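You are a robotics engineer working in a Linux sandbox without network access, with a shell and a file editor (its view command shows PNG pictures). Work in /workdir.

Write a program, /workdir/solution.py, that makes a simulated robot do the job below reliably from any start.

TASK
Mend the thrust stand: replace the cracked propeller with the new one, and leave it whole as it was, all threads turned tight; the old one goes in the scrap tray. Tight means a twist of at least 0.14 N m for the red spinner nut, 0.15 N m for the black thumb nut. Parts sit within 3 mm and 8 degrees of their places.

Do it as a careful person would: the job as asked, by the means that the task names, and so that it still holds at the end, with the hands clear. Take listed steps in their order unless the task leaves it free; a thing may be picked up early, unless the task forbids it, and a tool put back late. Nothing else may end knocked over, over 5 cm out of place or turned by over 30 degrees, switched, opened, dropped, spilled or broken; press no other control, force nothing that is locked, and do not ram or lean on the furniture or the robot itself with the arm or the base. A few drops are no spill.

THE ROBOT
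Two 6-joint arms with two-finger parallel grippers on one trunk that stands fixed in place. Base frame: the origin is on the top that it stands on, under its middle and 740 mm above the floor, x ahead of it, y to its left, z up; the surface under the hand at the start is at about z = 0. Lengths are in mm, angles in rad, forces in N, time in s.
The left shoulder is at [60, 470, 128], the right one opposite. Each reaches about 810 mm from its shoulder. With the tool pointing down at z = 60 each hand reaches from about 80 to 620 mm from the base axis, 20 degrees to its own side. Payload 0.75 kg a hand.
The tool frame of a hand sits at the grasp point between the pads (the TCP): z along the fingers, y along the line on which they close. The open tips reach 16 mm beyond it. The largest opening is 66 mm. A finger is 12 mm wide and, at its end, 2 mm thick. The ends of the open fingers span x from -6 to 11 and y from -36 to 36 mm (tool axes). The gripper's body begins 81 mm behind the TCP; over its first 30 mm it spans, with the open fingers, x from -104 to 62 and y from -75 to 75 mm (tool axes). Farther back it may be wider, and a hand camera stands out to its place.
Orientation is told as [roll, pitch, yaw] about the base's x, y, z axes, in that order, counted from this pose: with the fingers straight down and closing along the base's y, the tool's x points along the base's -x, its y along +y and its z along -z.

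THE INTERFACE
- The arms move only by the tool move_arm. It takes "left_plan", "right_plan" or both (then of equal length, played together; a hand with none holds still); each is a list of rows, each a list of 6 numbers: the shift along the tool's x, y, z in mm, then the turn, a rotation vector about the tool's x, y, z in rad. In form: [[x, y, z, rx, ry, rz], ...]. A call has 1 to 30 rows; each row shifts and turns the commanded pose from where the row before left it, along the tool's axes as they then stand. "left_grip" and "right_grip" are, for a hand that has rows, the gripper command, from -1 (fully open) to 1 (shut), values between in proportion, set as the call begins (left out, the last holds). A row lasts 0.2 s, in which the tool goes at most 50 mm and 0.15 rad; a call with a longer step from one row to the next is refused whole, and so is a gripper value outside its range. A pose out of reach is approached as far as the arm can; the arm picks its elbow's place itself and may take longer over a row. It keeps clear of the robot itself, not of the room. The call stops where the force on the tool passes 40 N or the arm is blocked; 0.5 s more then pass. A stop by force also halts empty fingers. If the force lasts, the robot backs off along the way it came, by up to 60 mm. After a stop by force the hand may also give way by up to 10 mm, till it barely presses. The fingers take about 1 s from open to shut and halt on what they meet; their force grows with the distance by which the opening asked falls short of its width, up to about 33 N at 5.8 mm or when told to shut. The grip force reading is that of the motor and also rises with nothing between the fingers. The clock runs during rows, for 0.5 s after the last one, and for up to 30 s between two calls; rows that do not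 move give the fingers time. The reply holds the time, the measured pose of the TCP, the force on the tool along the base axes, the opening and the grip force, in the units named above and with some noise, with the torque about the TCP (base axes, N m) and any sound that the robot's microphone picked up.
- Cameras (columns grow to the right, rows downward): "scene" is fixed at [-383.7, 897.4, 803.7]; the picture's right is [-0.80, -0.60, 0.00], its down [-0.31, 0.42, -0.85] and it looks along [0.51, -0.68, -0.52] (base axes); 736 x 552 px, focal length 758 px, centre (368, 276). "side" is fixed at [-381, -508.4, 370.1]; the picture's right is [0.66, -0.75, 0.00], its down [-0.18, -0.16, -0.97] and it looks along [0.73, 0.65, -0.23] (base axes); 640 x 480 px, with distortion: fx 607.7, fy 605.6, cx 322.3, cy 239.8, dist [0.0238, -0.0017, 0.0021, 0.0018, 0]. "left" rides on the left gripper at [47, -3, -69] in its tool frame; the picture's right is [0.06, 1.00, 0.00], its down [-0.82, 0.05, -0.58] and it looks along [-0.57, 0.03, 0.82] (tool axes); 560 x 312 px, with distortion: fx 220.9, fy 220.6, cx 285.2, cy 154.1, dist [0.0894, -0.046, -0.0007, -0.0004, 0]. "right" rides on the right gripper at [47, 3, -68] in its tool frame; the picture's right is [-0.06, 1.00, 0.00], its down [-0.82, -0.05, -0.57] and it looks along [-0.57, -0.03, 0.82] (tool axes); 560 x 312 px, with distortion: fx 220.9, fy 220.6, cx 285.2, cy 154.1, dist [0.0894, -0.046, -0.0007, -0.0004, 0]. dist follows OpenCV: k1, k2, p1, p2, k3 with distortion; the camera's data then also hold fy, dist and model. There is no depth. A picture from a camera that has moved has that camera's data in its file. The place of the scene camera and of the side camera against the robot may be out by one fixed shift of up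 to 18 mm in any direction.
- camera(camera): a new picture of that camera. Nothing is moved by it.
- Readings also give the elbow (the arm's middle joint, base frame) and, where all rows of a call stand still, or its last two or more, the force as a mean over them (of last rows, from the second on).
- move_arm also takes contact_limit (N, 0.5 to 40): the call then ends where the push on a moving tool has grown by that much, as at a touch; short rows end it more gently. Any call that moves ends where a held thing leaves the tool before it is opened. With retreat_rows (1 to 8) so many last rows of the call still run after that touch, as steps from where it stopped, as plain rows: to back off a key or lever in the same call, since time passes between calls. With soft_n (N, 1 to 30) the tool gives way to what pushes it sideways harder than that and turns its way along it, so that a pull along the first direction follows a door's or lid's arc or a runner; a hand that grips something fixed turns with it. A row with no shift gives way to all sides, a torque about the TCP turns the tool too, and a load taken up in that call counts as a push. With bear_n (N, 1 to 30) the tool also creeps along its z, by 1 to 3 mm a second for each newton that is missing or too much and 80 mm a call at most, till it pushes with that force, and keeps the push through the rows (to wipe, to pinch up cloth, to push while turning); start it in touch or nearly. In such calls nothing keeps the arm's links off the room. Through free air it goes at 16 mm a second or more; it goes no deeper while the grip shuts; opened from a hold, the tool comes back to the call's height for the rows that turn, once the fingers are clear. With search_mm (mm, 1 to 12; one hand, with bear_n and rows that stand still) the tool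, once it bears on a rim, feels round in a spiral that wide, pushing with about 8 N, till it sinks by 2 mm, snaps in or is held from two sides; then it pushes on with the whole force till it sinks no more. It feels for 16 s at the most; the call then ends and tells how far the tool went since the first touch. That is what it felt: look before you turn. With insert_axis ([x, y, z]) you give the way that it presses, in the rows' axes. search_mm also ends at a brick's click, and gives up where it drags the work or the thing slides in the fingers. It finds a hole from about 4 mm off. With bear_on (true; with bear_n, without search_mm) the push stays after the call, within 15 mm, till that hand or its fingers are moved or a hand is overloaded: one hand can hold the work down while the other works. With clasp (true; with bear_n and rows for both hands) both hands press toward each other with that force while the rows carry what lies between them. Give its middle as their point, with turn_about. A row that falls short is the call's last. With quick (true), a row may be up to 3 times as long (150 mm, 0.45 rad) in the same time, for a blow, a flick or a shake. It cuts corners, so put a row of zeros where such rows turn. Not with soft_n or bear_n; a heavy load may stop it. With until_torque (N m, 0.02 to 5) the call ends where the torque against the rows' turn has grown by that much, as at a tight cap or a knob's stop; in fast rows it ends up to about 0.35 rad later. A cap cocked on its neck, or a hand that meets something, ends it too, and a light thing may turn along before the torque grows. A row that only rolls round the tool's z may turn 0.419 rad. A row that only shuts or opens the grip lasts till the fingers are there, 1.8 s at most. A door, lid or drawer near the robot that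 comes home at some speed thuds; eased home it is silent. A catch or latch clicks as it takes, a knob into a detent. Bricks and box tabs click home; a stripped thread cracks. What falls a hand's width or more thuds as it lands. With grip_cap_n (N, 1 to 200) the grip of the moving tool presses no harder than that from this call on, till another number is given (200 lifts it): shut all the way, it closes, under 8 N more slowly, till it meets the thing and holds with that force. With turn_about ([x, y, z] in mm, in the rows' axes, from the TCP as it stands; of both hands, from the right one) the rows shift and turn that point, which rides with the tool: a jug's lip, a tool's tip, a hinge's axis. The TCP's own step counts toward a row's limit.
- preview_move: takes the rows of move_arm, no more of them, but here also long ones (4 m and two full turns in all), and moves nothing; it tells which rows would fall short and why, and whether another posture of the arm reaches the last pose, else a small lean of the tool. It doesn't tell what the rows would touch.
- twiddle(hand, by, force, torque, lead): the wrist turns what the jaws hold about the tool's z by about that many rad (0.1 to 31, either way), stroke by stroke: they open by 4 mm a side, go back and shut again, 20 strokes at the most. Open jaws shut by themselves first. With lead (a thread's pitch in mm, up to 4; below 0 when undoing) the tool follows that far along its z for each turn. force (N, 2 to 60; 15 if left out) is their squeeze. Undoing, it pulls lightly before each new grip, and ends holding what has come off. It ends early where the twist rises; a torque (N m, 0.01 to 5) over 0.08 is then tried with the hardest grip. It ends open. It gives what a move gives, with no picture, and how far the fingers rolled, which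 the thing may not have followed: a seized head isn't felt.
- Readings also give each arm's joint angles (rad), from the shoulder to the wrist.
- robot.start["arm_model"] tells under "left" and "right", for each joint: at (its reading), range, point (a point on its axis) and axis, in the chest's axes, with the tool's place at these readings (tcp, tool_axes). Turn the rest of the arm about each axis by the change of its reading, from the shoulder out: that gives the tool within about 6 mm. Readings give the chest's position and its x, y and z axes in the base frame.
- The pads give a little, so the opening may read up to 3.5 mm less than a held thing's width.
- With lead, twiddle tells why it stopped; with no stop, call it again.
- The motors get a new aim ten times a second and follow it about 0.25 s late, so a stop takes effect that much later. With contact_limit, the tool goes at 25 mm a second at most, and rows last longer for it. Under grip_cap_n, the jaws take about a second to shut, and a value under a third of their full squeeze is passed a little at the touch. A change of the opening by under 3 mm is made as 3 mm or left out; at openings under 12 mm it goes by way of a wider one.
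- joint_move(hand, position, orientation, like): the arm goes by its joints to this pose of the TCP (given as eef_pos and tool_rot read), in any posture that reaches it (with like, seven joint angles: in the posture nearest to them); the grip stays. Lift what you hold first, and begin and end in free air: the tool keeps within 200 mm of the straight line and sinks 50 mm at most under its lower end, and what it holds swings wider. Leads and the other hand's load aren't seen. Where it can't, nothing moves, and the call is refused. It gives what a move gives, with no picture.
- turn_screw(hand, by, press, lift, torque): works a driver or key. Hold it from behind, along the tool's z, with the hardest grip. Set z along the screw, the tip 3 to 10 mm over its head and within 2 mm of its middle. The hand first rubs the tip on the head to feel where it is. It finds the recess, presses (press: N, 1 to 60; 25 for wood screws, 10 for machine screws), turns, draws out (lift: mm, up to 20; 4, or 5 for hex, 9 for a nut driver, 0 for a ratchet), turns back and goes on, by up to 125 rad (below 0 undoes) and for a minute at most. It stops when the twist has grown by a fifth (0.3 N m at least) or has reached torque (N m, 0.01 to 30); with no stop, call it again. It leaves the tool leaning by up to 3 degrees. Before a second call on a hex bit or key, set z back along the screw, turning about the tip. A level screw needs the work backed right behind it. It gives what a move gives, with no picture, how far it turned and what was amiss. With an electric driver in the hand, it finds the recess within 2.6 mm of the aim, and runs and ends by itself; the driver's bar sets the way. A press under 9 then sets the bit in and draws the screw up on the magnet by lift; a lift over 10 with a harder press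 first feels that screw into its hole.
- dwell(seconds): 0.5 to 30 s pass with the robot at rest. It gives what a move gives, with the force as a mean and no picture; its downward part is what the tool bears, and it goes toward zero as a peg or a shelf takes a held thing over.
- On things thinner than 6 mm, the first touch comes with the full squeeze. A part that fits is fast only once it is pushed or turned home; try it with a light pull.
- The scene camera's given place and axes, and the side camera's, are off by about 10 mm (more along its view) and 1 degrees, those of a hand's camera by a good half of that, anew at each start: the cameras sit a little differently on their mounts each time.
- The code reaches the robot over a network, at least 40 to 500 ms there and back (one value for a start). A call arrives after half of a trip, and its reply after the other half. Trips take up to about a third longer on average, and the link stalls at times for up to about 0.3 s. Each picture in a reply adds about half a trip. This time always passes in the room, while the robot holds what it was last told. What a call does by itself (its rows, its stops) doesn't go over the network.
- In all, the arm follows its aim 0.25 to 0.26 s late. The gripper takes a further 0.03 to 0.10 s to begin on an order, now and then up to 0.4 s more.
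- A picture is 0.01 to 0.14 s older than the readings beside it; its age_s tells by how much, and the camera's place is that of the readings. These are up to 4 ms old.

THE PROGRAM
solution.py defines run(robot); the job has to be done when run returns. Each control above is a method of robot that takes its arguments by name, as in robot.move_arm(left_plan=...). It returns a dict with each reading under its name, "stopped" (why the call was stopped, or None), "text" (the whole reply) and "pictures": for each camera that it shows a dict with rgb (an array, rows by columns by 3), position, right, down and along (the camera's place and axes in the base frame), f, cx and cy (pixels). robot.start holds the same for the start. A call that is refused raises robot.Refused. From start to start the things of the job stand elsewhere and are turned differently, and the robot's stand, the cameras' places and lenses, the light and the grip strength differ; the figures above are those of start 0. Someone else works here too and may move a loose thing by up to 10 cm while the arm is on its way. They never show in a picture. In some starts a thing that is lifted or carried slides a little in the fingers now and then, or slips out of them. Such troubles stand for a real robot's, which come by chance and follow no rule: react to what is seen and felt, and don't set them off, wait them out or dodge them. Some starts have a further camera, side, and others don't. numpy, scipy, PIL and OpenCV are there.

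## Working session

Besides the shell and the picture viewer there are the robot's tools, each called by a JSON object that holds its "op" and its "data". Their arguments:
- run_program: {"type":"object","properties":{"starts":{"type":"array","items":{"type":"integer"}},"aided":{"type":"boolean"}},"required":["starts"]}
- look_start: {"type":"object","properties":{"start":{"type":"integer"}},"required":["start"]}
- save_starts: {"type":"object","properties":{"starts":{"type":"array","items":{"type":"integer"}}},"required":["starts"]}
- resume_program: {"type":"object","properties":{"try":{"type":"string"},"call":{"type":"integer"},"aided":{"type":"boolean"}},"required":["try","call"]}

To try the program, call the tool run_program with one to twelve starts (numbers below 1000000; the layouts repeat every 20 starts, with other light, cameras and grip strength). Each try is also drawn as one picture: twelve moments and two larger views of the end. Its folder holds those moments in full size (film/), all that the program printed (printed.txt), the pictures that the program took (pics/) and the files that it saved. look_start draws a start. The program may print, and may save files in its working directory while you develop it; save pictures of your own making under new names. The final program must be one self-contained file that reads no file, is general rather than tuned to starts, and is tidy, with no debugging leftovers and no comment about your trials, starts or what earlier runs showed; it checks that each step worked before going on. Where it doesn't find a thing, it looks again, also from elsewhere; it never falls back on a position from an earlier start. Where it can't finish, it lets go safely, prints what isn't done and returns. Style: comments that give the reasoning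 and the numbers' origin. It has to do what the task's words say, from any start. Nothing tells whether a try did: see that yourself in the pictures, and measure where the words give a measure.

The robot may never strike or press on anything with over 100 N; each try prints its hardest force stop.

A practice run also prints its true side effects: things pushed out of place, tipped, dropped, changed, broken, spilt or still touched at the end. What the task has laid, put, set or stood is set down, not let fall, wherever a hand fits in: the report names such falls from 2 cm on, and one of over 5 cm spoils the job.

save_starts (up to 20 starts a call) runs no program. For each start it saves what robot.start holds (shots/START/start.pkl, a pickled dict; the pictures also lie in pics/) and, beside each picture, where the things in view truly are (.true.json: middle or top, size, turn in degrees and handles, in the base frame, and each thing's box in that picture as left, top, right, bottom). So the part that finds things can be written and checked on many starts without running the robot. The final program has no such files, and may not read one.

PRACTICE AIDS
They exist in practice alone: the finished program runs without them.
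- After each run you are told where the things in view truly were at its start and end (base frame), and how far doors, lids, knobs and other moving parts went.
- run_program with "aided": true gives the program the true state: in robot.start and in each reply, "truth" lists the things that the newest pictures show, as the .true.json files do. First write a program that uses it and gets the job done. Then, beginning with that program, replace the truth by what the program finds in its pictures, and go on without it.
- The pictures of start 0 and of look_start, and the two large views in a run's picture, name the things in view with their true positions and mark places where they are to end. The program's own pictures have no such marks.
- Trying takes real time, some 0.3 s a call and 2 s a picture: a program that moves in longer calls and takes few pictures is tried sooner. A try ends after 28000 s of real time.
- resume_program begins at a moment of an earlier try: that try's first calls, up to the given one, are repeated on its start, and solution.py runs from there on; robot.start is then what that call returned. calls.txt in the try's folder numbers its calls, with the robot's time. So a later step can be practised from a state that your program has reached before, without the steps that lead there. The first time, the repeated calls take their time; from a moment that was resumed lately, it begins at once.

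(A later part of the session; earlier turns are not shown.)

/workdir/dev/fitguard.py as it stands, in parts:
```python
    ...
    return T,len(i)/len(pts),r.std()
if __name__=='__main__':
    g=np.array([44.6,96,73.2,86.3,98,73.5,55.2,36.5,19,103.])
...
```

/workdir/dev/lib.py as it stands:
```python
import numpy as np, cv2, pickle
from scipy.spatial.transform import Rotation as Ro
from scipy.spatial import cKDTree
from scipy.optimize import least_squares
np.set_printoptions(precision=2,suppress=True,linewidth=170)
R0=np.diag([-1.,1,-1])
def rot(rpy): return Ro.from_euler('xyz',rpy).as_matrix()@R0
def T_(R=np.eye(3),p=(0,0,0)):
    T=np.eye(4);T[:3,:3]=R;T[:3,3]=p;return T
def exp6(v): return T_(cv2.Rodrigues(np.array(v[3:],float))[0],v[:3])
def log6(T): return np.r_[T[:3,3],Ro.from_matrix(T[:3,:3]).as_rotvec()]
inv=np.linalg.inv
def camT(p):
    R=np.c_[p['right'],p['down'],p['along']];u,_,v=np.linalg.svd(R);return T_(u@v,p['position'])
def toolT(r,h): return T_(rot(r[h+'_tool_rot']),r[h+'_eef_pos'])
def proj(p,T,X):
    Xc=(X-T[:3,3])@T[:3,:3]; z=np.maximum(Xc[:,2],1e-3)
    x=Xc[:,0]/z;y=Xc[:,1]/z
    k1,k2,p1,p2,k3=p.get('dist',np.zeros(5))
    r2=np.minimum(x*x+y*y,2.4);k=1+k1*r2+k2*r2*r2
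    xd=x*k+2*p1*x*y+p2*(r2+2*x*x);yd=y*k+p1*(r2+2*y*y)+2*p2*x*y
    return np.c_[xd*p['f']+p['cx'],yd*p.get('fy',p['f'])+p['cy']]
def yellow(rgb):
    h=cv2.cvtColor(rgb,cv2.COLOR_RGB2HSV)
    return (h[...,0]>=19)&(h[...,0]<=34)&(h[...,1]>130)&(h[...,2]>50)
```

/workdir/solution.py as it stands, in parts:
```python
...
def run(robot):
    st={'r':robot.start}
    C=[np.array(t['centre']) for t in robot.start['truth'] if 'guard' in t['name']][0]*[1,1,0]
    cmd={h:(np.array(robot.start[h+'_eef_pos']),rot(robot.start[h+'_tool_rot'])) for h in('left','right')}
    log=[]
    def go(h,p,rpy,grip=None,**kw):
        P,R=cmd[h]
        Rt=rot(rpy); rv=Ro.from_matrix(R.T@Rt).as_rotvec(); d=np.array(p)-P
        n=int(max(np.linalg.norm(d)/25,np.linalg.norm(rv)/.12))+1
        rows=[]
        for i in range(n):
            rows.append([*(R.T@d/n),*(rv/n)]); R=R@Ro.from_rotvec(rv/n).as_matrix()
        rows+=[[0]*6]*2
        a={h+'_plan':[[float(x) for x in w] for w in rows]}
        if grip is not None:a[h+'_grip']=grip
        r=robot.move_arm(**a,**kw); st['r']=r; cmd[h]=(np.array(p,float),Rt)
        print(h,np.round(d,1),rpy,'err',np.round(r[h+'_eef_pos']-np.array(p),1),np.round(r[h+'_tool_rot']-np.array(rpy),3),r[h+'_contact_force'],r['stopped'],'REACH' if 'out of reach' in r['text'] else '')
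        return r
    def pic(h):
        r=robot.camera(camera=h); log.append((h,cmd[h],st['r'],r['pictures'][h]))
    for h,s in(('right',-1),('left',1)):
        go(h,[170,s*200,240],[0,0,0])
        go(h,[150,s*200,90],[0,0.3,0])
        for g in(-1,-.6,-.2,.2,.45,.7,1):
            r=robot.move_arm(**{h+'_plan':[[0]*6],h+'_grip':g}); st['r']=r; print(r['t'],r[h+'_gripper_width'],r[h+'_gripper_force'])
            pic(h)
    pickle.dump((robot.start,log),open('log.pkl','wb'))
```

{"op": "run_program", "data": {"starts": [4,19,24], "aided": true}}

```text
start 4: the program ran to its end; ended at 31 s after 32 calls; force stops 0; side effects: none; picture: runs/005_start4/film.png
truly, at the start (base frame, mm): new propeller middle [315.0, -275.0, 23.0], turned -86.0 degrees; propeller washer middle [315.0, 0.0, 65.0], turned -90.0 degrees; yellow wire guard middle [315.0, 0.0, 77.0], turned -90.0 degrees; red spinner nut middle [315.0, 0.0, 82.0], turned -90.0 degrees; black thumb nut middle [315.0, 112.0, 83.0], turned -90.0 degrees; black thumb nut middle [315.0, -112.0, 83.0], turned -90.0 degrees; cracked propeller middle [315.0, 0.0, 55.0], turned -90.0 degrees; scrap top [297.0, 233.0, 4.0], turned -164.0 degrees; scrap tray middle [297.0, 233.0, 14.0], turned -164.0 degrees; thrust stand leaflet middle [578.0, 90.0, 133.0], turned -100.0 degrees
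truly, at the end (base frame, mm): new propeller middle [315.0, -275.0, 23.0], turned -86.0 degrees; propeller washer middle [315.0, 0.0, 65.0], turned -90.0 degrees; yellow wire guard middle [315.0, 0.0, 77.0], turned -90.0 degrees; red spinner nut middle [315.0, 0.0, 82.0], turned -90.0 degrees; black thumb nut middle [315.0, 112.0, 83.0], turned -90.0 degrees; black thumb nut middle [315.0, -112.0, 83.0], turned -90.0 degrees; cracked propeller middle [315.0, 0.0, 55.0], turned -90.0 degrees; scrap top [297.0, 233.0, 4.0], turned -164.0 degrees; scrap tray middle [297.0, 233.0, 14.0], turned -164.0 degrees; bench power supply middle [400.0, -520.0, 45.0], turned -90.0 degrees; thrust stand leaflet middle [578.0, 90.0, 133.0], turned -100.0 degrees
right [-89.8 -74.  -56.4] [0, 0, 0] err [ 2.5 -0.1 -1.5] [-0.003  0.002 -0.002] [1.2, 2.2, 1.2] None 
right [ -20.    0. -150.] [0, 0.3, 0] err [0.8 1.3 3.7] [ 0.01  -0.014  0.005] [-0.5, 0.7, 1.4] None 
5.8 65.9 0.1
7.4 52.9 0.0
9.0 40.0 0.2
10.5 25.9 0.1
12.1 18.1 0.1
13.7 10.0 0.1
15.2 0.0 26.5
left [-151.6   52.7  -26.7] [0, 0, 0] err [2.  0.  0.2] [ 0.    -0.005 -0.002] [0.6, -2.3, 0.6] None 
left [ -20.    0. -150.] [0, 0.3, 0] err [ 0.2 -2.4  4.1] [-0.012 -0.016 -0.003] [0.6, -0.4, 1.6] None 
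21.8 65.9 0.2
23.3 52.9 0.0
24.9 40.0 0.1
26.4 25.9 0.0
27.8 18.1 0.0
29.4 10.0 0.0
30.9 0.0 25.6

start 19: the program ran to its end; ended at 41 s after 32 calls; force stops 0; side effects: none; picture: runs/005_start19/film.png
truly, at the start (base frame, mm): new propeller middle [315.0, -275.0, 23.0], turned -86.0 degrees; propeller washer middle [315.0, 0.0, 65.0], turned -90.0 degrees; yellow wire guard middle [315.0, 0.0, 77.0], turned -90.0 degrees; red spinner nut middle [315.0, 0.0, 82.0], turned -90.0 degrees; black thumb nut middle [315.0, 112.0, 83.0], turned -90.0 degrees; black thumb nut middle [315.0, -112.0, 83.0], turned -90.0 degrees; cracked propeller middle [315.0, 0.0, 55.0], turned -90.0 degrees; scrap top [339.0, 234.0, 4.0], turned 10.0 degrees; scrap tray middle [339.0, 234.0, 14.0], turned 10.0 degrees; thrust stand leaflet middle [643.0, 20.0, 133.0], turned -87.0 degrees
truly, at the end (base frame, mm): new propeller middle [315.0, -275.0, 23.0], turned -86.0 degrees; propeller washer middle [315.0, 0.0, 65.0], turned -90.0 degrees; yellow wire guard middle [315.0, 0.0, 77.0], turned -90.0 degrees; red spinner nut middle [315.0, 0.0, 82.0], turned -90.0 degrees; black thumb nut middle [315.0, 112.0, 83.0], turned -90.0 degrees; black thumb nut middle [315.0, -112.0, 83.0], turned -90.0 degrees; cracked propeller middle [315.0, 0.0, 55.0], turned -90.0 degrees; scrap top [339.0, 234.0, 4.0], turned 10.0 degrees; scrap tray middle [339.0, 234.0, 14.0], turned 10.0 degrees; bench power supply middle [400.0, -520.0, 45.0], turned -90.0 degrees
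right [-161.9  -81.6  -26.2] [0, 0, 0] err [2.4 0.7 0.2] [-0.002 -0.005 -0.003] [1.8, 2.6, 2.6] None 
right [ -20.    0. -150.] [0, 0.3, 0] err [0.7 1.4 4.2] [ 0.015 -0.017  0.009] [-0.5, 0.2, 2.2] None 
6.8 65.9 0.0
9.0 52.9 0.1
11.1 40.0 0.1
13.2 25.9 0.1
15.3 18.0 0.1
17.4 10.1 0.1
19.6 0.0 25.6
left [-135.8   21.3  -27.3] [0, 0, 0] err [ 1.6 -2.  -1.1] [ 0.004 -0.004  0.002] [1.7, -1.8, 1.6] None 
left [ -20.    0. -150.] [0, 0.3, 0] err [ 1.3 -2.2  3.5] [-0.014 -0.012 -0.005] [0.0, -0.8, 1.9] None 
27.0 65.9 0.1
29.1 52.9 0.1
31.3 40.0 0.1
33.4 25.9 0.0
35.6 18.0 0.0
37.7 10.1 0.1
39.9 0.0 25.9

start 24: the program ran to its end; ended at 25 s after 32 calls; force stops 0; side effects: none; picture: runs/005_start24/film.png
truly, at the start (base frame, mm): new propeller middle [315.0, -275.0, 23.0], turned -86.0 degrees; propeller washer middle [315.0, 0.0, 65.0], turned -90.0 degrees; yellow wire guard middle [315.0, 0.0, 77.0], turned -90.0 degrees; red spinner nut middle [315.0, 0.0, 82.0], turned -90.0 degrees; black thumb nut middle [315.0, 112.0, 83.0], turned -90.0 degrees; black thumb nut middle [315.0, -112.0, 83.0], turned -90.0 degrees; cracked propeller middle [315.0, 0.0, 55.0], turned -90.0 degrees; scrap top [297.0, 233.0, 4.0], turned -164.0 degrees; scrap tray middle [297.0, 233.0, 14.0], turned -164.0 degrees; thrust stand leaflet middle [578.0, 90.0, 133.0], turned -100.0 degrees
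truly, at the end (base frame, mm): new propeller middle [315.0, -275.0, 23.0], turned -86.0 degrees; propeller washer middle [315.0, 0.0, 65.0], turned -90.0 degrees; yellow wire guard middle [315.0, 0.0, 77.0], turned -90.0 degrees; red spinner nut middle [315.0, 0.0, 82.0], turned -90.0 degrees; black thumb nut middle [315.0, 112.0, 83.0], turned -90.0 degrees; black thumb nut middle [315.0, -112.0, 83.0], turned -90.0 degrees; cracked propeller middle [315.0, 0.0, 55.0], turned -90.0 degrees; scrap top [297.0, 233.0, 4.0], turned -164.0 degrees; scrap tray middle [297.0, 233.0, 14.0], turned -164.0 degrees; bench power supply middle [400.0, -520.0, 45.0], turned -90.0 degrees; thrust stand leaflet middle [578.0, 90.0, 133.0], turned -100.0 degrees
right [-160.8  -78.4  -26.5] [0, 0, 0] err [ 2.4 -0.9 -1.4] [-0.002 -0.009  0.   ] [1.3, 2.0, 0.7] None 
right [ -20.    0. -150.] [0, 0.3, 0] err [1.8 2.4 2.8] [ 0.012 -0.014  0.01 ] [-0.2, 0.3, 1.3] None 
5.8 66.0 0.1
6.9 53.0 0.0
8.0 40.0 0.0
9.1 26.0 0.1
10.3 18.0 0.0
11.4 10.0 0.0
12.5 0.0 25.1
left [-84.6  62.  -61.7] [0, 0, 0] err [ 1.4 -1.  -2.7] [0.005 0.    0.002] [1.5, -1.8, 0.4] None 
left [ -20.    0. -150.] [0, 0.3, 0] err [ 0.5 -2.9  3.7] [-0.014 -0.01  -0.004] [-0.3, -0.4, 1.6] None 
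17.8 66.0 0.0
18.9 53.0 0.1
20.1 40.0 0.1
21.2 26.0 0.0
22.3 18.0 0.1
23.4 10.0 0.0
24.6 0.0 25.9
```

```bash
cd /workdir/dev; cat > v2.py <<'EOF'
from lib import *
s,L=pickle.load(open('../runs/005_start4/log.pkl','rb'))
out=[]
for k in(0,2,4,7,9,11):
    im=(255*(L[k][3]['rgb']/255.)**.55).astype(np.uint8)
    im=cv2.resize(im,None,fx=1.5,fy=1.5,interpolation=cv2.INTER_CUBIC);out.append(im)
    print(log6(inv(toolT(L[k][2],L[k][0]))@camT(L[k][3]))*[1,1,1,100,100,100])
cv2.imwrite('/tmp/m.png',np.hstack([np.vstack(out[:3]),np.vstack(out[3:])])[...,::-1])
for i in range(4):
    s=pickle.load(open(f'../shots/{i}/start.pkl','rb'))
    for h in('left','right'): p=s['pictures'][h];print(log6(inv(toolT(s,h))@camT(p))*[1,1,1,100,100,100],p['f'],p['fy'],p['cx'],p['cy'],p['dist']*100)
EOF
python3 v2.py
```

```text
[ 47.22   3.02 -68.43 -46.9  -49.59 157.41]
[ 47.38   3.   -68.44 -46.98 -49.71 157.44]
[ 47.36   2.85 -68.18 -46.99 -49.73 157.45]
[ 46.19  -3.6  -68.67 -49.02 -46.1  146.03]
[ 46.86  -3.9  -68.63 -49.13 -46.15 145.92]
[ 46.79  -3.9  -68.75 -48.99 -46.08 145.94]
[ 48.06  -1.93 -68.43 -48.74 -46.22 146.03] 220.9 220.6 285.2 154.1 [ 8.94 -4.6  -0.07 -0.04  0.  ]
[ 46.05   2.9  -68.3  -46.61 -49.81 157.4 ] 220.9 220.6 285.2 154.1 [ 8.94 -4.6  -0.07 -0.04  0.  ]
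[ 47.07  -1.23 -68.37 -49.1  -46.11 145.97] 220.9 220.6 285.2 154.1 [ 8.94 -4.6  -0.07 -0.04  0.  ]
[ 46.17   2.   -68.12 -47.18 -49.75 157.39] 220.9 220.6 285.2 154.1 [ 8.94 -4.6  -0.07 -0.04  0.  ]
[ 46.37  -1.63 -68.28 -49.2  -46.11 146.02] 220.9 220.6 285.2 154.1 [ 8.94 -4.6  -0.07 -0.04  0.  ]
[ 46.97   1.87 -68.37 -47.   -49.75 157.48] 220.9 220.6 285.2 154.1 [ 8.94 -4.6  -0.07 -0.04  0.  ]
[ 45.85  -2.8  -68.22 -49.06 -46.11 146.08] 220.9 220.6 285.2 154.1 [ 8.94 -4.6  -0.07 -0.04  0.  ]
[ 47.26   2.04 -67.78 -46.85 -49.6  157.59] 220.9 220.6 285.2 154.1 [ 8.94 -4.6  -0.07 -0.04  0.  ]
```

View /tmp/m.png

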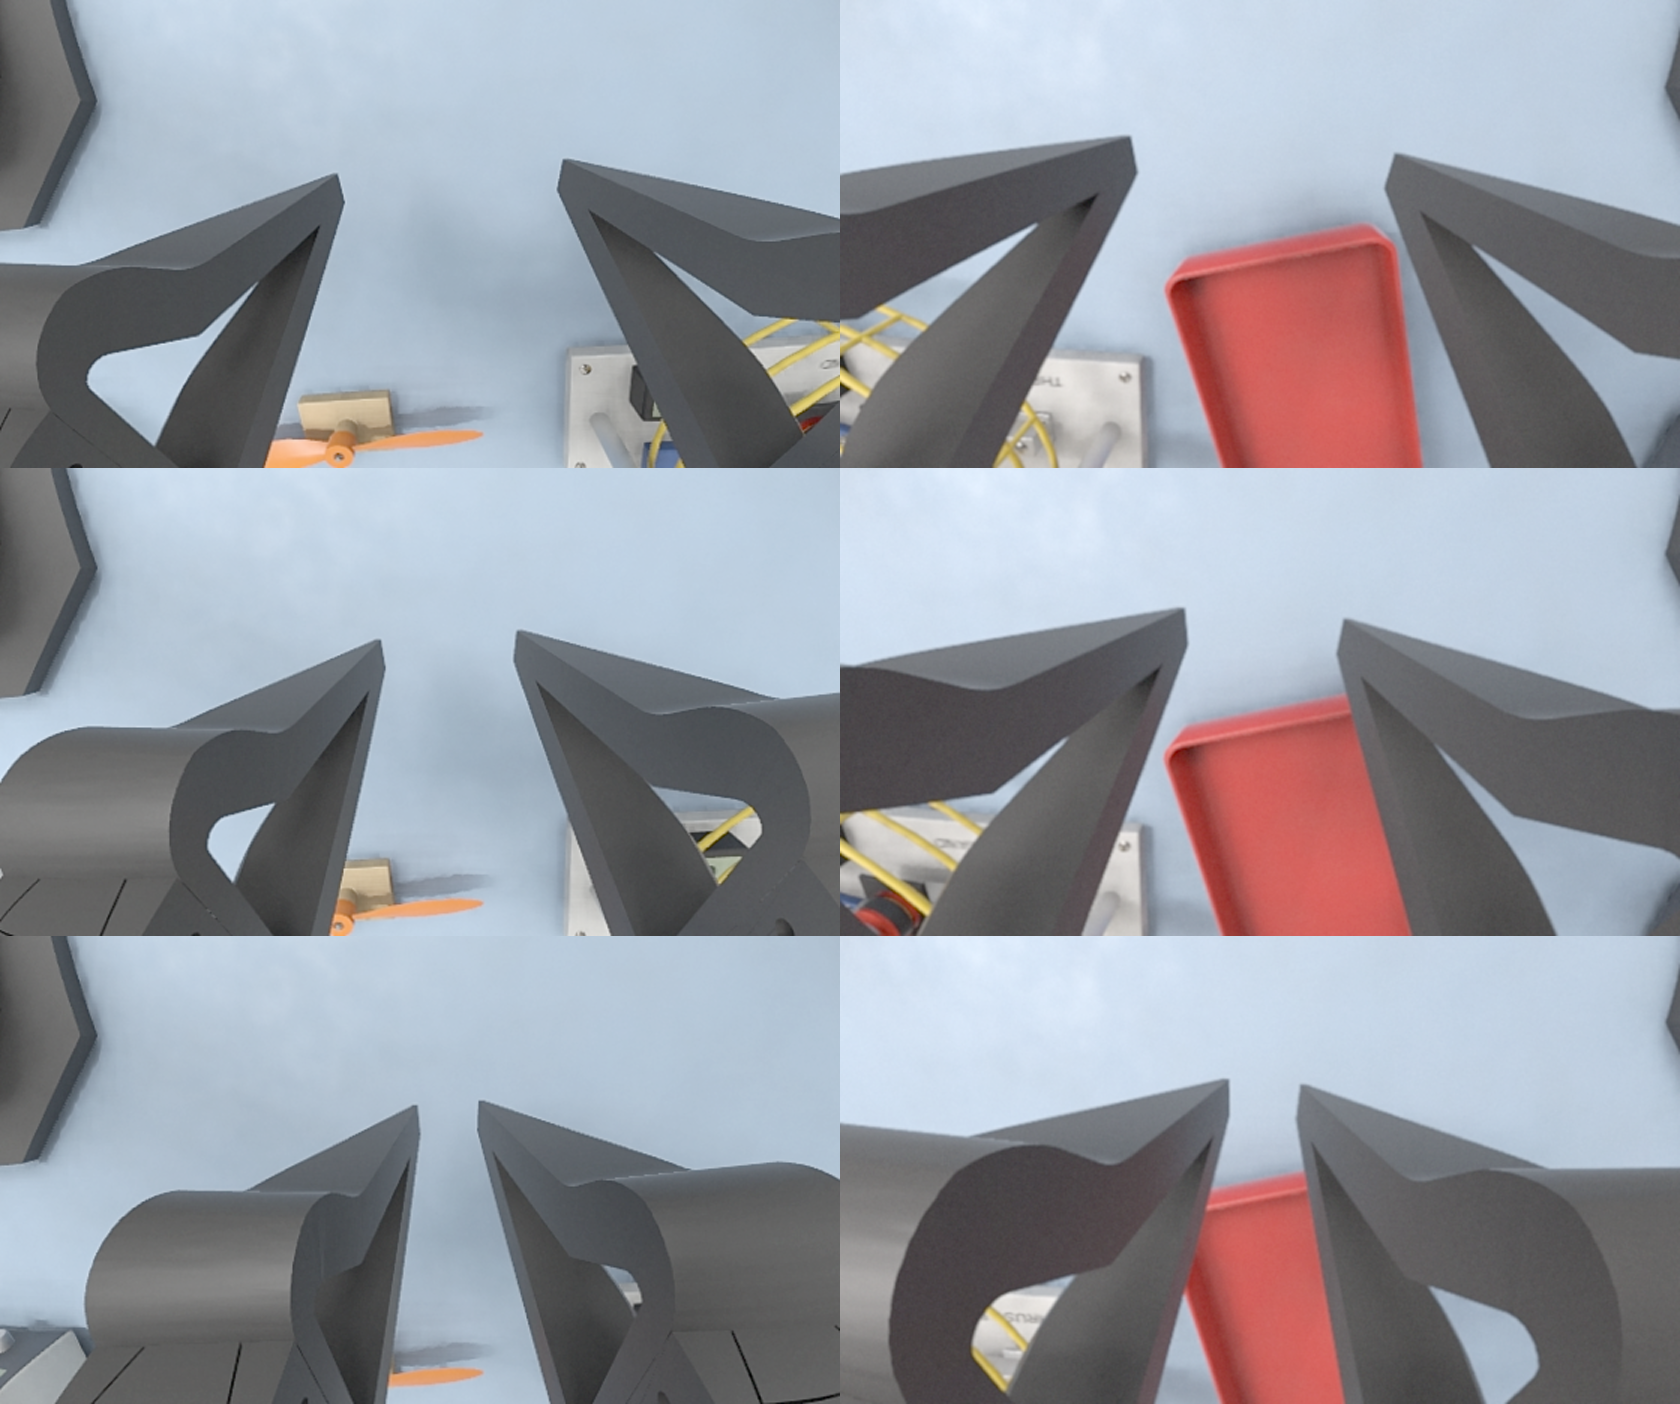

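```bash
cd /workdir/dev; export OMP_NUM_THREADS=1 OPENBLAS_NUM_THREADS=1; cat >> lib.py <<'EOF'
def samp(img,uv):
    sh=uv.shape[:-1];u=uv.reshape(-1,2).astype(np.float32);n=len(u);k=-(-n//4096)
    u=np.vstack([u,np.zeros((k*4096-n,2),np.float32)]).reshape(k,4096,2)
    o=cv2.remap(img,u,None,cv2.INTER_LINEAR,borderMode=cv2.BORDER_REPLICATE)
    return o.reshape(k*4096,-1)[:n].reshape(sh+img.shape[2:])
def edges(img,uv,n,reach,t=None):
    s=np.arange(-reach-1.5,reach+1.51,.5)
    q=uv[:,None]+n[:,None]*s[:,None];tt=np.c_[-n[:,1],n[:,0]][:,None]
    pr=(samp(img,q)+samp(img,q+tt)+samp(img,q-tt))/3
    g=pr[:,4:]-pr[:,:-4];k=g[:,1:-1].argmax(1)+1;i=np.arange(len(uv))
    a,b,c=g[i,k-1],g[i,k],g[i,k+1]
    off=s[k+2]+.25*(a-c)/np.minimum(a-2*b+c,-1e-6)
    ok=(b>=a)&(b>=c)&(uv[:,0]>2)&(uv[:,0]<img.shape[1]-3)&(uv[:,1]>2)&(uv[:,1]<img.shape[0]-3)
    return np.where(ok,off,0),np.where(ok,b,0)
EOF
cat > fing0.py <<'EOF'
from lib import *
s,L=pickle.load(open('../runs/005_start4/log.pkl','rb'))
p=L[0][3];X=inv(toolT(L[0][2],'right'))@camT(p)
O={(-1,65.9):[(338,174),(344,203),(201,336),(321,224)],(-1,40):[(381,172),(385,200),(277,332),(370,222)],(-1,18):[(417,169),(420,198),(340,327),(411,219)],
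(1,65.9):[(564,159),(558,189),(754,316),(588,209)],(1,40):[(517,162),(514,192),(653,318),(536,212)],(1,18):[(479,165),(478,194),(571,322),(492,214)]}
def f(v):
    T=X@exp6(v[:6]);V=v[6:].reshape(4,3)
    return np.r_[np.concatenate([(proj(p,T,(V+[0,w/2,0])*[1,sg,1])-(np.array(o)/1.5-.17)).ravel() for (sg,w),o in O.items()]),v[:3]/50,v[3:6]*5]
r=least_squares(f,np.r_[np.zeros(6),[5,0,16,-5,0,16,10,0,-30,0,0,0]]);print(r.x[:6],r.x[6:].reshape(4,3),r.fun.std())
T=X@exp6(r.x[:6]);V=r.x[6:].reshape(4,3)
for nm,i,zz,E in(('L3',1,-50,{(-1,65.9):(265,467),(-1,40):(333,467),(-1,18):(388,467),(1,65.9):(686,467),(1,40):(612,467),(1,18):(552,467)}),
   ('L1',0,-30,{(-1,65.9):(85,264),(-1,40):(175,257),(-1,18):(245,254),(1,65.9):(839,218),(1,40):(775,230),(1,18):(688,233)}),
   ('L5',2,-36,{(-1,65.9):(110,353),(-1,40):(222,349),(1,40):(745,330)})):
    def g(v):
        o=[]
        for (sg,w),e in E.items():
            uv=proj(p,T,(V[i]+np.linspace(0,1.6,800)[:,None]*(np.r_[v,zz]-V[i])+[0,w/2,0])*[1,sg,1]);e=np.array(e)/1.5
            k=min(np.linalg.norm(uv-e,axis=1).argmin(),798);t=uv[k+1]-uv[k];d=e-uv[k];o.append(((t[0]*d[1]-t[1]*d[0])/np.linalg.norm(t),k/500))
        return np.array(o)
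    q=least_squares(lambda v:g(v)[:,0],[20 if i!=1 else -5,2.]);print(nm,q.x,g(q.x).T)
s,L=pickle.load(open('../runs/004_start4/log.pkl','rb'))
for l in L[:29:2]: print(log6(inv(toolT(l[2],l[0]))@camT(l[3]))*[1,1,1,100,100,100])
EOF
python3 fing0.py
```

```text
[-2.19  0.11  0.07 -0.   -0.05  0.01] [[  5.93   0.12  23.18]
 [ -3.32  -0.06  22.27]
 [  5.15   8.83 -33.94]
 [ -0.09   1.67   5.29]] 0.7698830148378323
L3 [-30.56   7.41] [[ 0.1  -2.73 -2.55 -0.72 -1.41 -2.62]
 [ 0.87  0.87  0.87  0.87  0.87  0.87]]
L1 [16.84 24.33] [[ 2.32  1.15  0.18  2.3   1.2  -0.15]
 [ 0.98  0.96  0.96  0.92  0.98  0.98]]
L5 [ 146.54 -580.02] [[-1.7   3.57  0.45]
 [ 0.    0.    0.  ]]
[ 47.52   3.17 -68.27 -46.88 -49.67 157.5 ]
[ 47.93   2.8  -68.2  -47.11 -49.75 157.52]
[ 47.53   2.88 -68.37 -46.91 -49.66 157.48]
[ 47.57   3.04 -68.45 -46.96 -49.67 157.44]
[ 47.41   3.03 -68.59 -46.76 -49.64 157.42]
[ 47.02   3.47 -68.03 -46.97 -49.73 157.39]
[ 47.36   3.1  -67.84 -46.94 -49.73 157.39]
[ 47.64   3.16 -68.36 -46.99 -49.76 157.41]
[ 47.87   3.13 -68.17 -46.83 -49.71 157.5 ]
[ 47.62   2.84 -68.24 -46.99 -49.72 157.34]
[ 47.59   2.8  -68.3  -46.97 -49.65 157.39]
[ 47.46   2.98 -68.22 -46.95 -49.77 157.47]
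[ 47.88   2.88 -68.21 -46.93 -49.61 157.38]
[ 47.59   3.12 -68.51 -46.98 -49.68 157.39]
[ 47.31   3.03 -68.45 -46.92 -49.8  157.52]
```

```bash
cd /workdir/dev; export OMP_NUM_THREADS=1 OPENBLAS_NUM_THREADS=1; cat > fing1.py <<'EOF'
from lib import *
# segments of the +y finger; outside lies to a given side
F=np.array([[[5.9,0.8,23],[16.8,24.3,-30]],[[-3.3,0,22.3],[5.9,0,23.2]],[[-26,6.4,-38],[-3.3,0,22.3]],[[2,4.5,-10],[5.15,8.83,-33.9]],[[5.15,8.83,-33.9],[9,13,-42]]])
RG=[(.03,.85,30),(.15,.85,8),(.03,.97,30),(.35,.95,10),(.1,.9,8)]
def fpts(F,w):
    P=[];Tn=[];S=[];I=[]
    for sg in(1,-1):
        for j,((A,B),(a,b,n)) in enumerate(zip(F,RG)):
            t=np.linspace(a,b,n)[:,None]
            P.append((A+t*(B-A)+[0,w/2,0])*[1,sg,1]);Tn.append((0*t+(B-A)/np.linalg.norm(B-A))*[1,sg,1]*sg);I+=[j]*n
    return np.vstack(P),np.vstack(Tn),np.array(I)
def gray(p): return np.sqrt(p['rgb'].max(2).astype(np.float32))
def meas(p,g,X,F,w,reach):
    P,Tn,I=fpts(F,w);uv=proj(p,X,P);t=proj(p,X,P+.1*Tn)-uv;t/=np.linalg.norm(t,axis=1)[:,None]
    n=np.c_[t[:,1],-t[:,0]];off,st=edges(g,uv,n,reach)
    ok=(st>(1.2 if reach>3 else 25))&((I<3)|((w>35)&(reach<7)))
    return ok,(uv+n*off[:,None])[ok],n[ok]
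def calib(V,X,F,reaches):
    for reach in reaches:
        M=[meas(p,g if reach>3 else g*g,X,F,w,reach) for p,g,w in V]
        f=lambda v:np.concatenate([((proj(p,X@exp6(v),fpts(F,w)[0][ok])-q)*n).sum(1) for (p,g,w),(ok,q,n) in zip(V,M)])
        r=f(np.zeros(6));J=np.array([(f(e*1e-4)-r)/1e-4 for e in np.eye(6)]).T;v=np.zeros(6)
        for k in range(5):
            wt=1/(1+((r+J@v)/(reach/5))**2);v=-np.linalg.solve(J.T@(J*wt[:,None])+np.diag([.02]*3+[2e3]*3)*reach**2,J.T@(wt*r))
        X=X@exp6(v)
    return X,r+J@v
if __name__=='__main__':
    C={}
    for st in(4,19,24):
        s,L=pickle.load(open(f'../runs/005_start{st}/log.pkl','rb'))
        for h in('right','left'):
            V=[(l[3],gray(l[3]),l[2][h+'_gripper_width']) for l in L if l[0]==h][:6]
            X0=inv(toolT(s,h))@camT(s['pictures'][h])
            X,r=calib(V,X0,F,[40,40,30,20,10,10,5,5]);C[st,h]=[V,X0,X]
    for it in range(10):
        H=np.eye(30)*.05;b=np.zeros(30);reach=6 if it<4 else 3
        for k,c in C.items():
            V,X0,X=c;X,r=calib(V,X,F,[reach]*2);c[2]=X
            M=[meas(p,g if reach>3 else g*g,X,F,w,reach) for p,g,w in V]
            f=lambda v:np.concatenate([((proj(p,X@exp6(v[:6]),fpts(F+v[6:].reshape(5,2,3),w)[0][ok])-q)*n).sum(1) for (p,g,w),(ok,q,n) in zip(V,M)])
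            r=f(np.zeros(36));J=np.array([(f(e*1e-4)-r)/1e-4 for e in np.eye(36)]).T
            wt=1/np.sqrt(1+(r/(reach/6))**2);J*=wt[:,None]
            Q=J[:,6:]-J[:,:6]@np.linalg.lstsq(J[:,:6],J[:,6:],rcond=None)[0];H+=Q.T@Q;b+=Q.T@(r*wt)
            if it==9: print(k,X[:3,3]-X0[:3,3],np.degrees(log6(X@inv(X0))[3:]),len(r),np.median(abs(r)),r.std())
        F=F-np.linalg.solve(H,b).reshape(5,2,3)
    print(F.reshape(5,6))
    pickle.dump((F,{k:c[1:] for k,c in C.items()}),open('F1.pkl','wb'))
    out=[]
    for k,c in C.items():
        p,g,w=c[0][1];im=cv2.resize(p['rgb'],None,fx=1.5,fy=1.5)
        for u in proj(p,c[2],fpts(F,w)[0]): cv2.circle(im,tuple(int(x) for x in np.round(u*1.5+.25)),1,(255,0,255),-1)
        out.append(im)
    cv2.imwrite('/tmp/m.png',np.hstack([np.vstack(out[::2]),np.vstack(out[1::2])])[...,::-1])
EOF
time python3 fing1.py
```

```text
(4, 'right') [ 5.39 -4.78 -1.44] [ 0.68 -2.82  0.72] 858 0.108707889914513 0.26025494166808577
(4, 'left') [-5.12  2.27  8.82] [-0.17 -2.74 -0.29] 875 0.09391607344151497 0.2589743662479263
(19, 'right') [ 0.25 -2.44 11.68] [-0.18 -2.83 -0.09] 828 0.12182837352156659 0.24987198007280162
(19, 'left') [-4.47  0.03  9.73] [-0.4  -3.06  0.29] 868 0.0966464951634377 0.2782631062002582
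(24, 'right') [ 8.13  0.2  -4.01] [-0.24 -2.43  0.48] 858 0.11417008936405279 0.3103527953057135
(24, 'left') [ 0.8   7.71 13.51] [-0.69 -2.74 -0.02] 821 0.11030568182467151 0.25911823081700613
[[  6.45   0.29  22.44  19.8   24.44 -30.56]
 [ -3.23  -0.07  19.33   6.04  -0.01  19.89]
 [-20.91   5.85 -39.34  -1.96  -0.32  21.98]
 [  0.16   9.13  -5.    -8.57  20.77 -28.57]
 [  5.7    7.42 -34.92  13.81   6.94 -42.25]]
real	0m6.344s
user	0m6.293s
sys	0m0.044s
```

View /tmp/m.png

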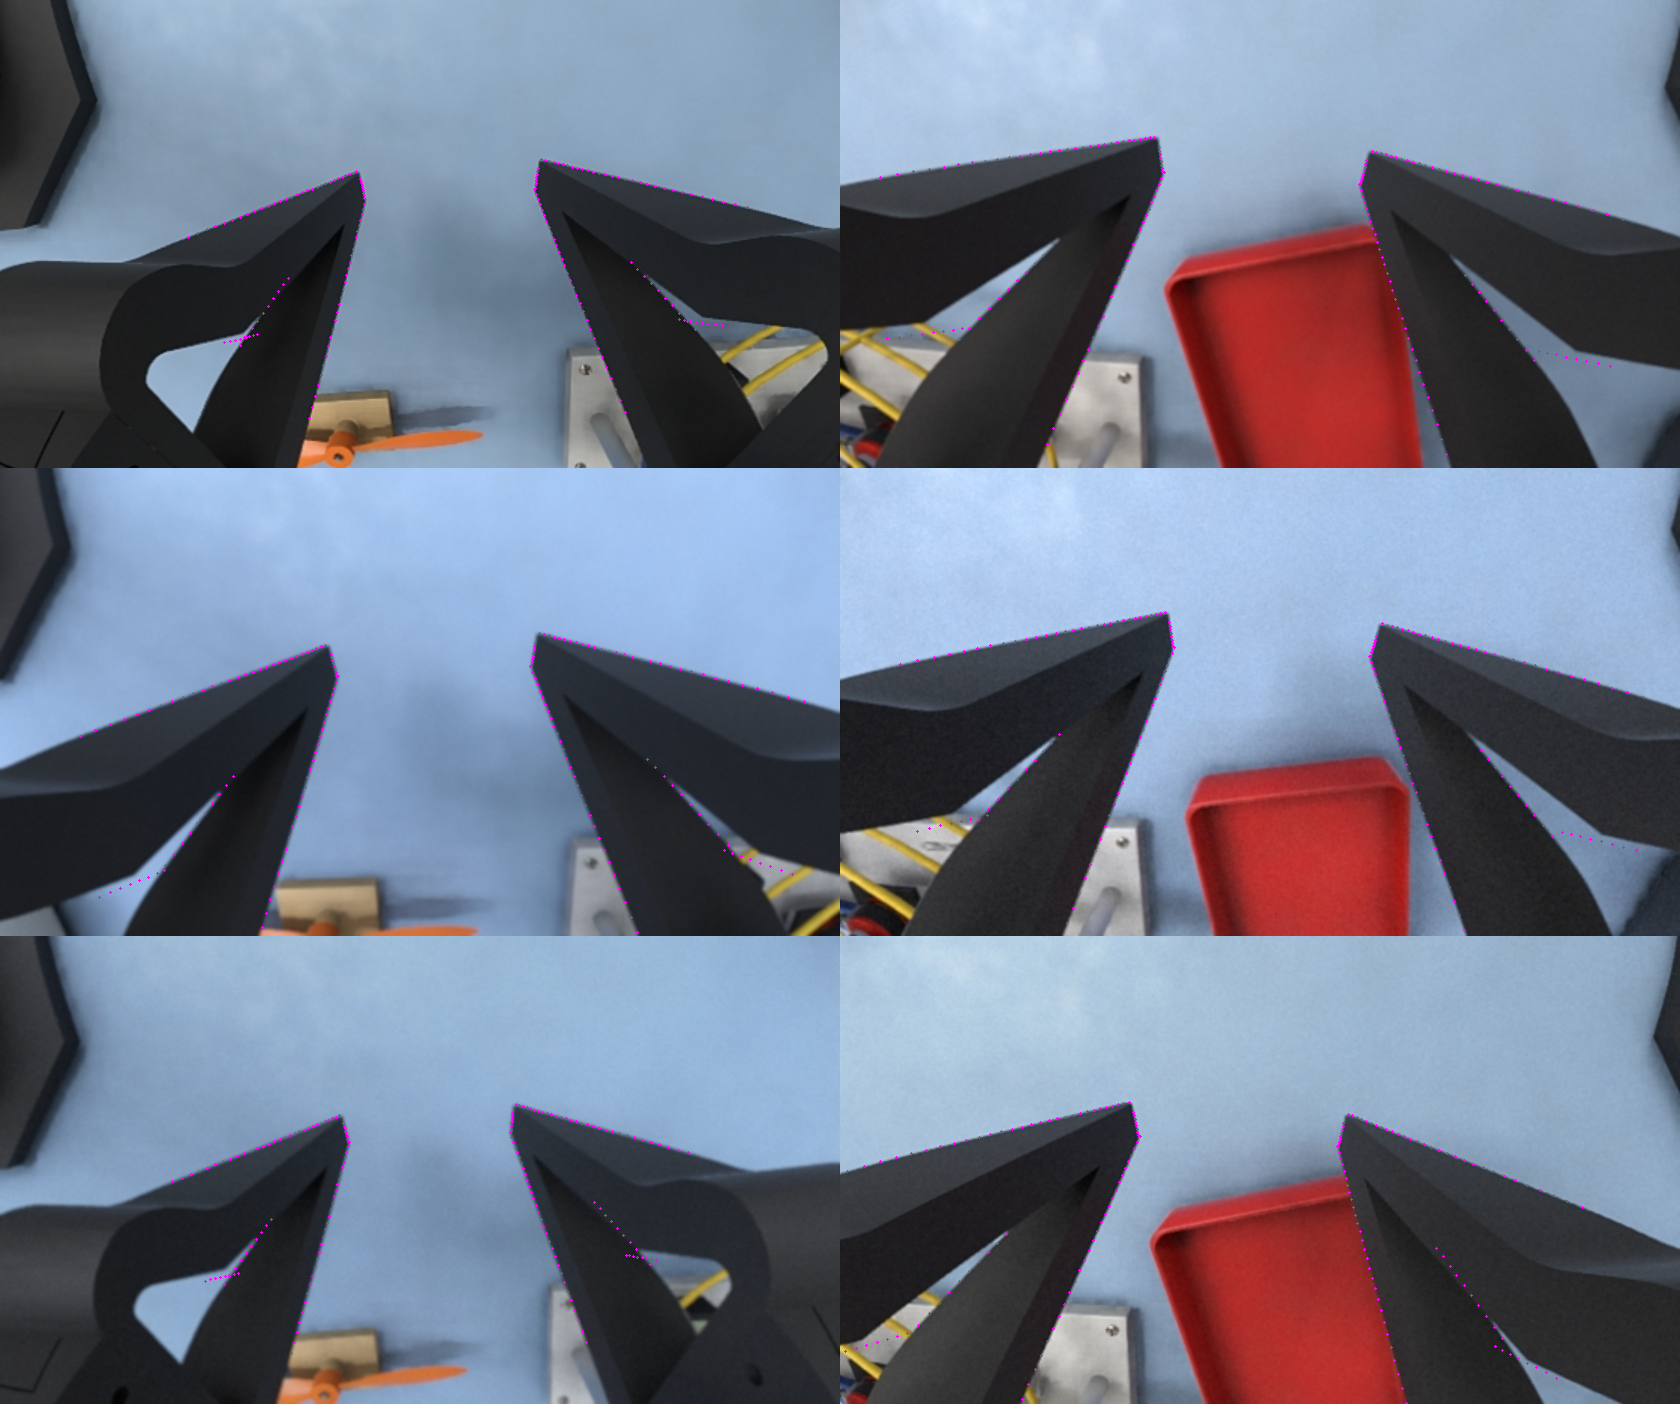

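```bash
cd /workdir/dev; export OMP_NUM_THREADS=1 OPENBLAS_NUM_THREADS=1; sed -i 's/((I<3)|((w>35)&(reach<7)))/(I<3)/' fing1.py; python3 fing1.py; cat > guard2.py <<'EOF'
from lib import *
from fitguard import fit as icp
def model(g):
    P=[];Tn=[]
    r1,z1,r2,z2,r3,z3,z4,z5,r0,z0,wr=g
    for r,z,n in((r1,z1,6),(r2,z2,8),(r3,z3,10),(r3,z4,10),(r3,z5,10)):
        a=np.radians((22.5+45*(np.arange(8)[:,None]+np.linspace(.12,.88,n))).ravel())
        P.append(np.c_[r*np.cos(a),r*np.sin(a),z+0*a]);Tn.append(np.c_[-np.sin(a),np.cos(a),0*a])
    for a in np.radians(22.5+45*np.arange(8)):
        K=np.array([[r*np.cos(a),r*np.sin(a),z] for r,z in((r0,z0),(r1,z1),(r2,z2),(r3,z3),(r3,z5))])
        for A,B in zip(K,K[1:]):
            t=np.linspace(.2,.8,6)[:,None];P.append(A+t*(B-A));Tn.append(0*t+(B-A)/np.linalg.norm(B-A))
    return np.vstack(P),np.vstack(Tn)
def wires(g,T):
    P,Tn=model(g);o=np.cross(Tn,P-T[:3,3]);o/=np.linalg.norm(o,axis=1)[:,None]
    return np.vstack([P+g[-1]*o,P-g[-1]*o]),np.vstack([Tn,-Tn])
def yl(p):
    c=p['rgb'].astype(np.float32);return np.clip((c[...,:2].min(2)-c[...,2])/(c.max(2)+30)*2,0,1)
def meas(p,Y,T,g,reach):
    P,Tn=wires(g,T);uv=proj(p,T,P);t=proj(p,T,P+.1*Tn)-uv;t/=np.linalg.norm(t,axis=1)[:,None]+1e-9
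    n=np.c_[-t[:,1],t[:,0]];off,st=edges(Y,uv,n,reach);ok=st>.4
    return ok,(uv+n*off[:,None])[ok],n[ok]
def fit(p,Y,T,g,reaches):
    for reach in reaches:
        ok,q,n=meas(p,Y,T,g,reach);P=wires(g,T)[0][ok]
        f=lambda v:((proj(p,T@exp6(v),P)-q)*n).sum(1)
        r=f(np.zeros(6));J=np.array([(f(e*1e-4)-r)/1e-4 for e in np.eye(6)]).T;v=np.zeros(6)
        for k in range(6):
            wt=1/(1+((r+J@v)/(reach/4))**2);v=-np.linalg.solve(J.T@(J*wt[:,None])+np.diag([.02]*3+[2e2]*3)*reach**2,J.T@(wt*r))
        T=T@exp6(v)
    r=r+J@v
    return T,np.exp(-r**2).sum(),np.median(abs(r))
if __name__=='__main__':
    D=pickle.load(open('D1.pkl','rb'))
    g=np.array([44,93,71,83,98,73,54.7,36.5,19,102,1.5])
    Ys=[yl(d[4]) for d in D]
    for it in range(5):
        H=np.zeros((11,11));b=np.zeros(11)
        E={}
        for d in D: E.setdefault((d[0],d[1]),[]).append(log6(inv(camT(d[4]))@T_(p=(315,0,0))@d[6]))
        sc=[]
        for d,Y in zip(D,Ys):
            p,pts,T=d[4:]
            T2=T_(p=(-315,0,0))@camT(p)@exp6(np.median(E[d[0],d[1]],0))
            c=[fit(p,Y,T,g,[4,3,2,2])]+[fit(p,Y,T2@exp6(np.random.randn(6)*[2,2,2,.01,.01,.01]),g,[12,10,8,6,4,3,2,2]) for k in range(2 if it<3 else 0)]
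            T,s,md=max(c,key=lambda c:c[1]);d[6]=T;sc.append(md)
            ok,q,n=meas(p,Y,T,g,2)
            f=lambda v:((proj(p,T@exp6(v[:6]),wires(g+v[6:],T)[0][ok])-q)*n).sum(1)
            r=f(np.zeros(17));J=np.array([(f(e*1e-4)-r)/1e-4 for e in np.eye(17)]).T
            wt=1/np.sqrt(1+(r/.5)**2);J*=wt[:,None]
            Q=J[:,6:]-J[:,:6]@np.linalg.lstsq(J[:,:6],J[:,6:],rcond=None)[0]
            H+=Q.T@Q;b+=Q.T@(r*wt)
        H[4,4]+=1e12;H[7,7]+=1e12;H[8,8]+=1e12
        g=g-np.linalg.solve(H,b);print(g,np.percentile(sc,[10,50,90,100]))
    pickle.dump(D,open('D2.pkl','wb'))
EOF
time python3 guard2.py
```

```text
(4, 'right') [-0.  -4.8 -0.6] [0.68 0.   0.69] 811 0.09440081566573623 0.14260110563849715
(4, 'left') [-10.06   2.26  10.23] [-0.19  0.12 -0.29] 795 0.09314788132908357 0.1423878708063808
(19, 'right') [-4.57 -2.47 12.81] [-0.19  0.05 -0.1 ] 769 0.11261630058288587 0.16410071593559394
(19, 'left') [-9.33  0.02 11.06] [-0.39 -0.21  0.29] 789 0.09458267688752824 0.1444893654674815
(24, 'right') [ 2.52  0.13 -3.29] [-0.25  0.43  0.46] 814 0.10795760527253849 0.1775075377429981
(24, 'left') [-3.89  7.73 14.63] [-0.68  0.1   0.01] 755 0.10105143487453261 0.18299064690297992
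[[  6.18   1.51  22.84  16.86  25.64 -30.83]
 [ -3.36  -0.06  22.92   5.93  -0.02  22.96]
 [-25.79   6.14 -37.7   -3.82  -0.04  22.63]
 [  2.     4.5  -10.     5.15   8.83 -33.9 ]
 [  5.15   8.83 -33.9    9.    13.   -42.  ]]
[ 43.74  91.44  70.87  81.66  98.    71.87  54.15  36.5   19.   100.26   1.54] [0.32 0.45 0.57 0.67]
[43.59 90.71 70.8  81.   98.   71.32 53.84 36.5  19.   99.36  1.54] [0.28 0.35 0.51 0.6 ]
[43.51 90.43 70.77 80.73 98.   71.11 53.74 36.5  19.   98.96  1.54] [0.25 0.31 0.46 0.7 ]
[43.47 90.31 70.76 80.61 98.   71.01 53.69 36.5  19.   98.77  1.53] [0.23 0.29 0.45 0.64]
[43.45 90.25 70.75 80.56 98.   70.97 53.67 36.5  19.   98.68  1.53] [0.23 0.29 0.44 0.62]
real	0m53.286s
user	0m52.928s
sys	0m0.344s
```

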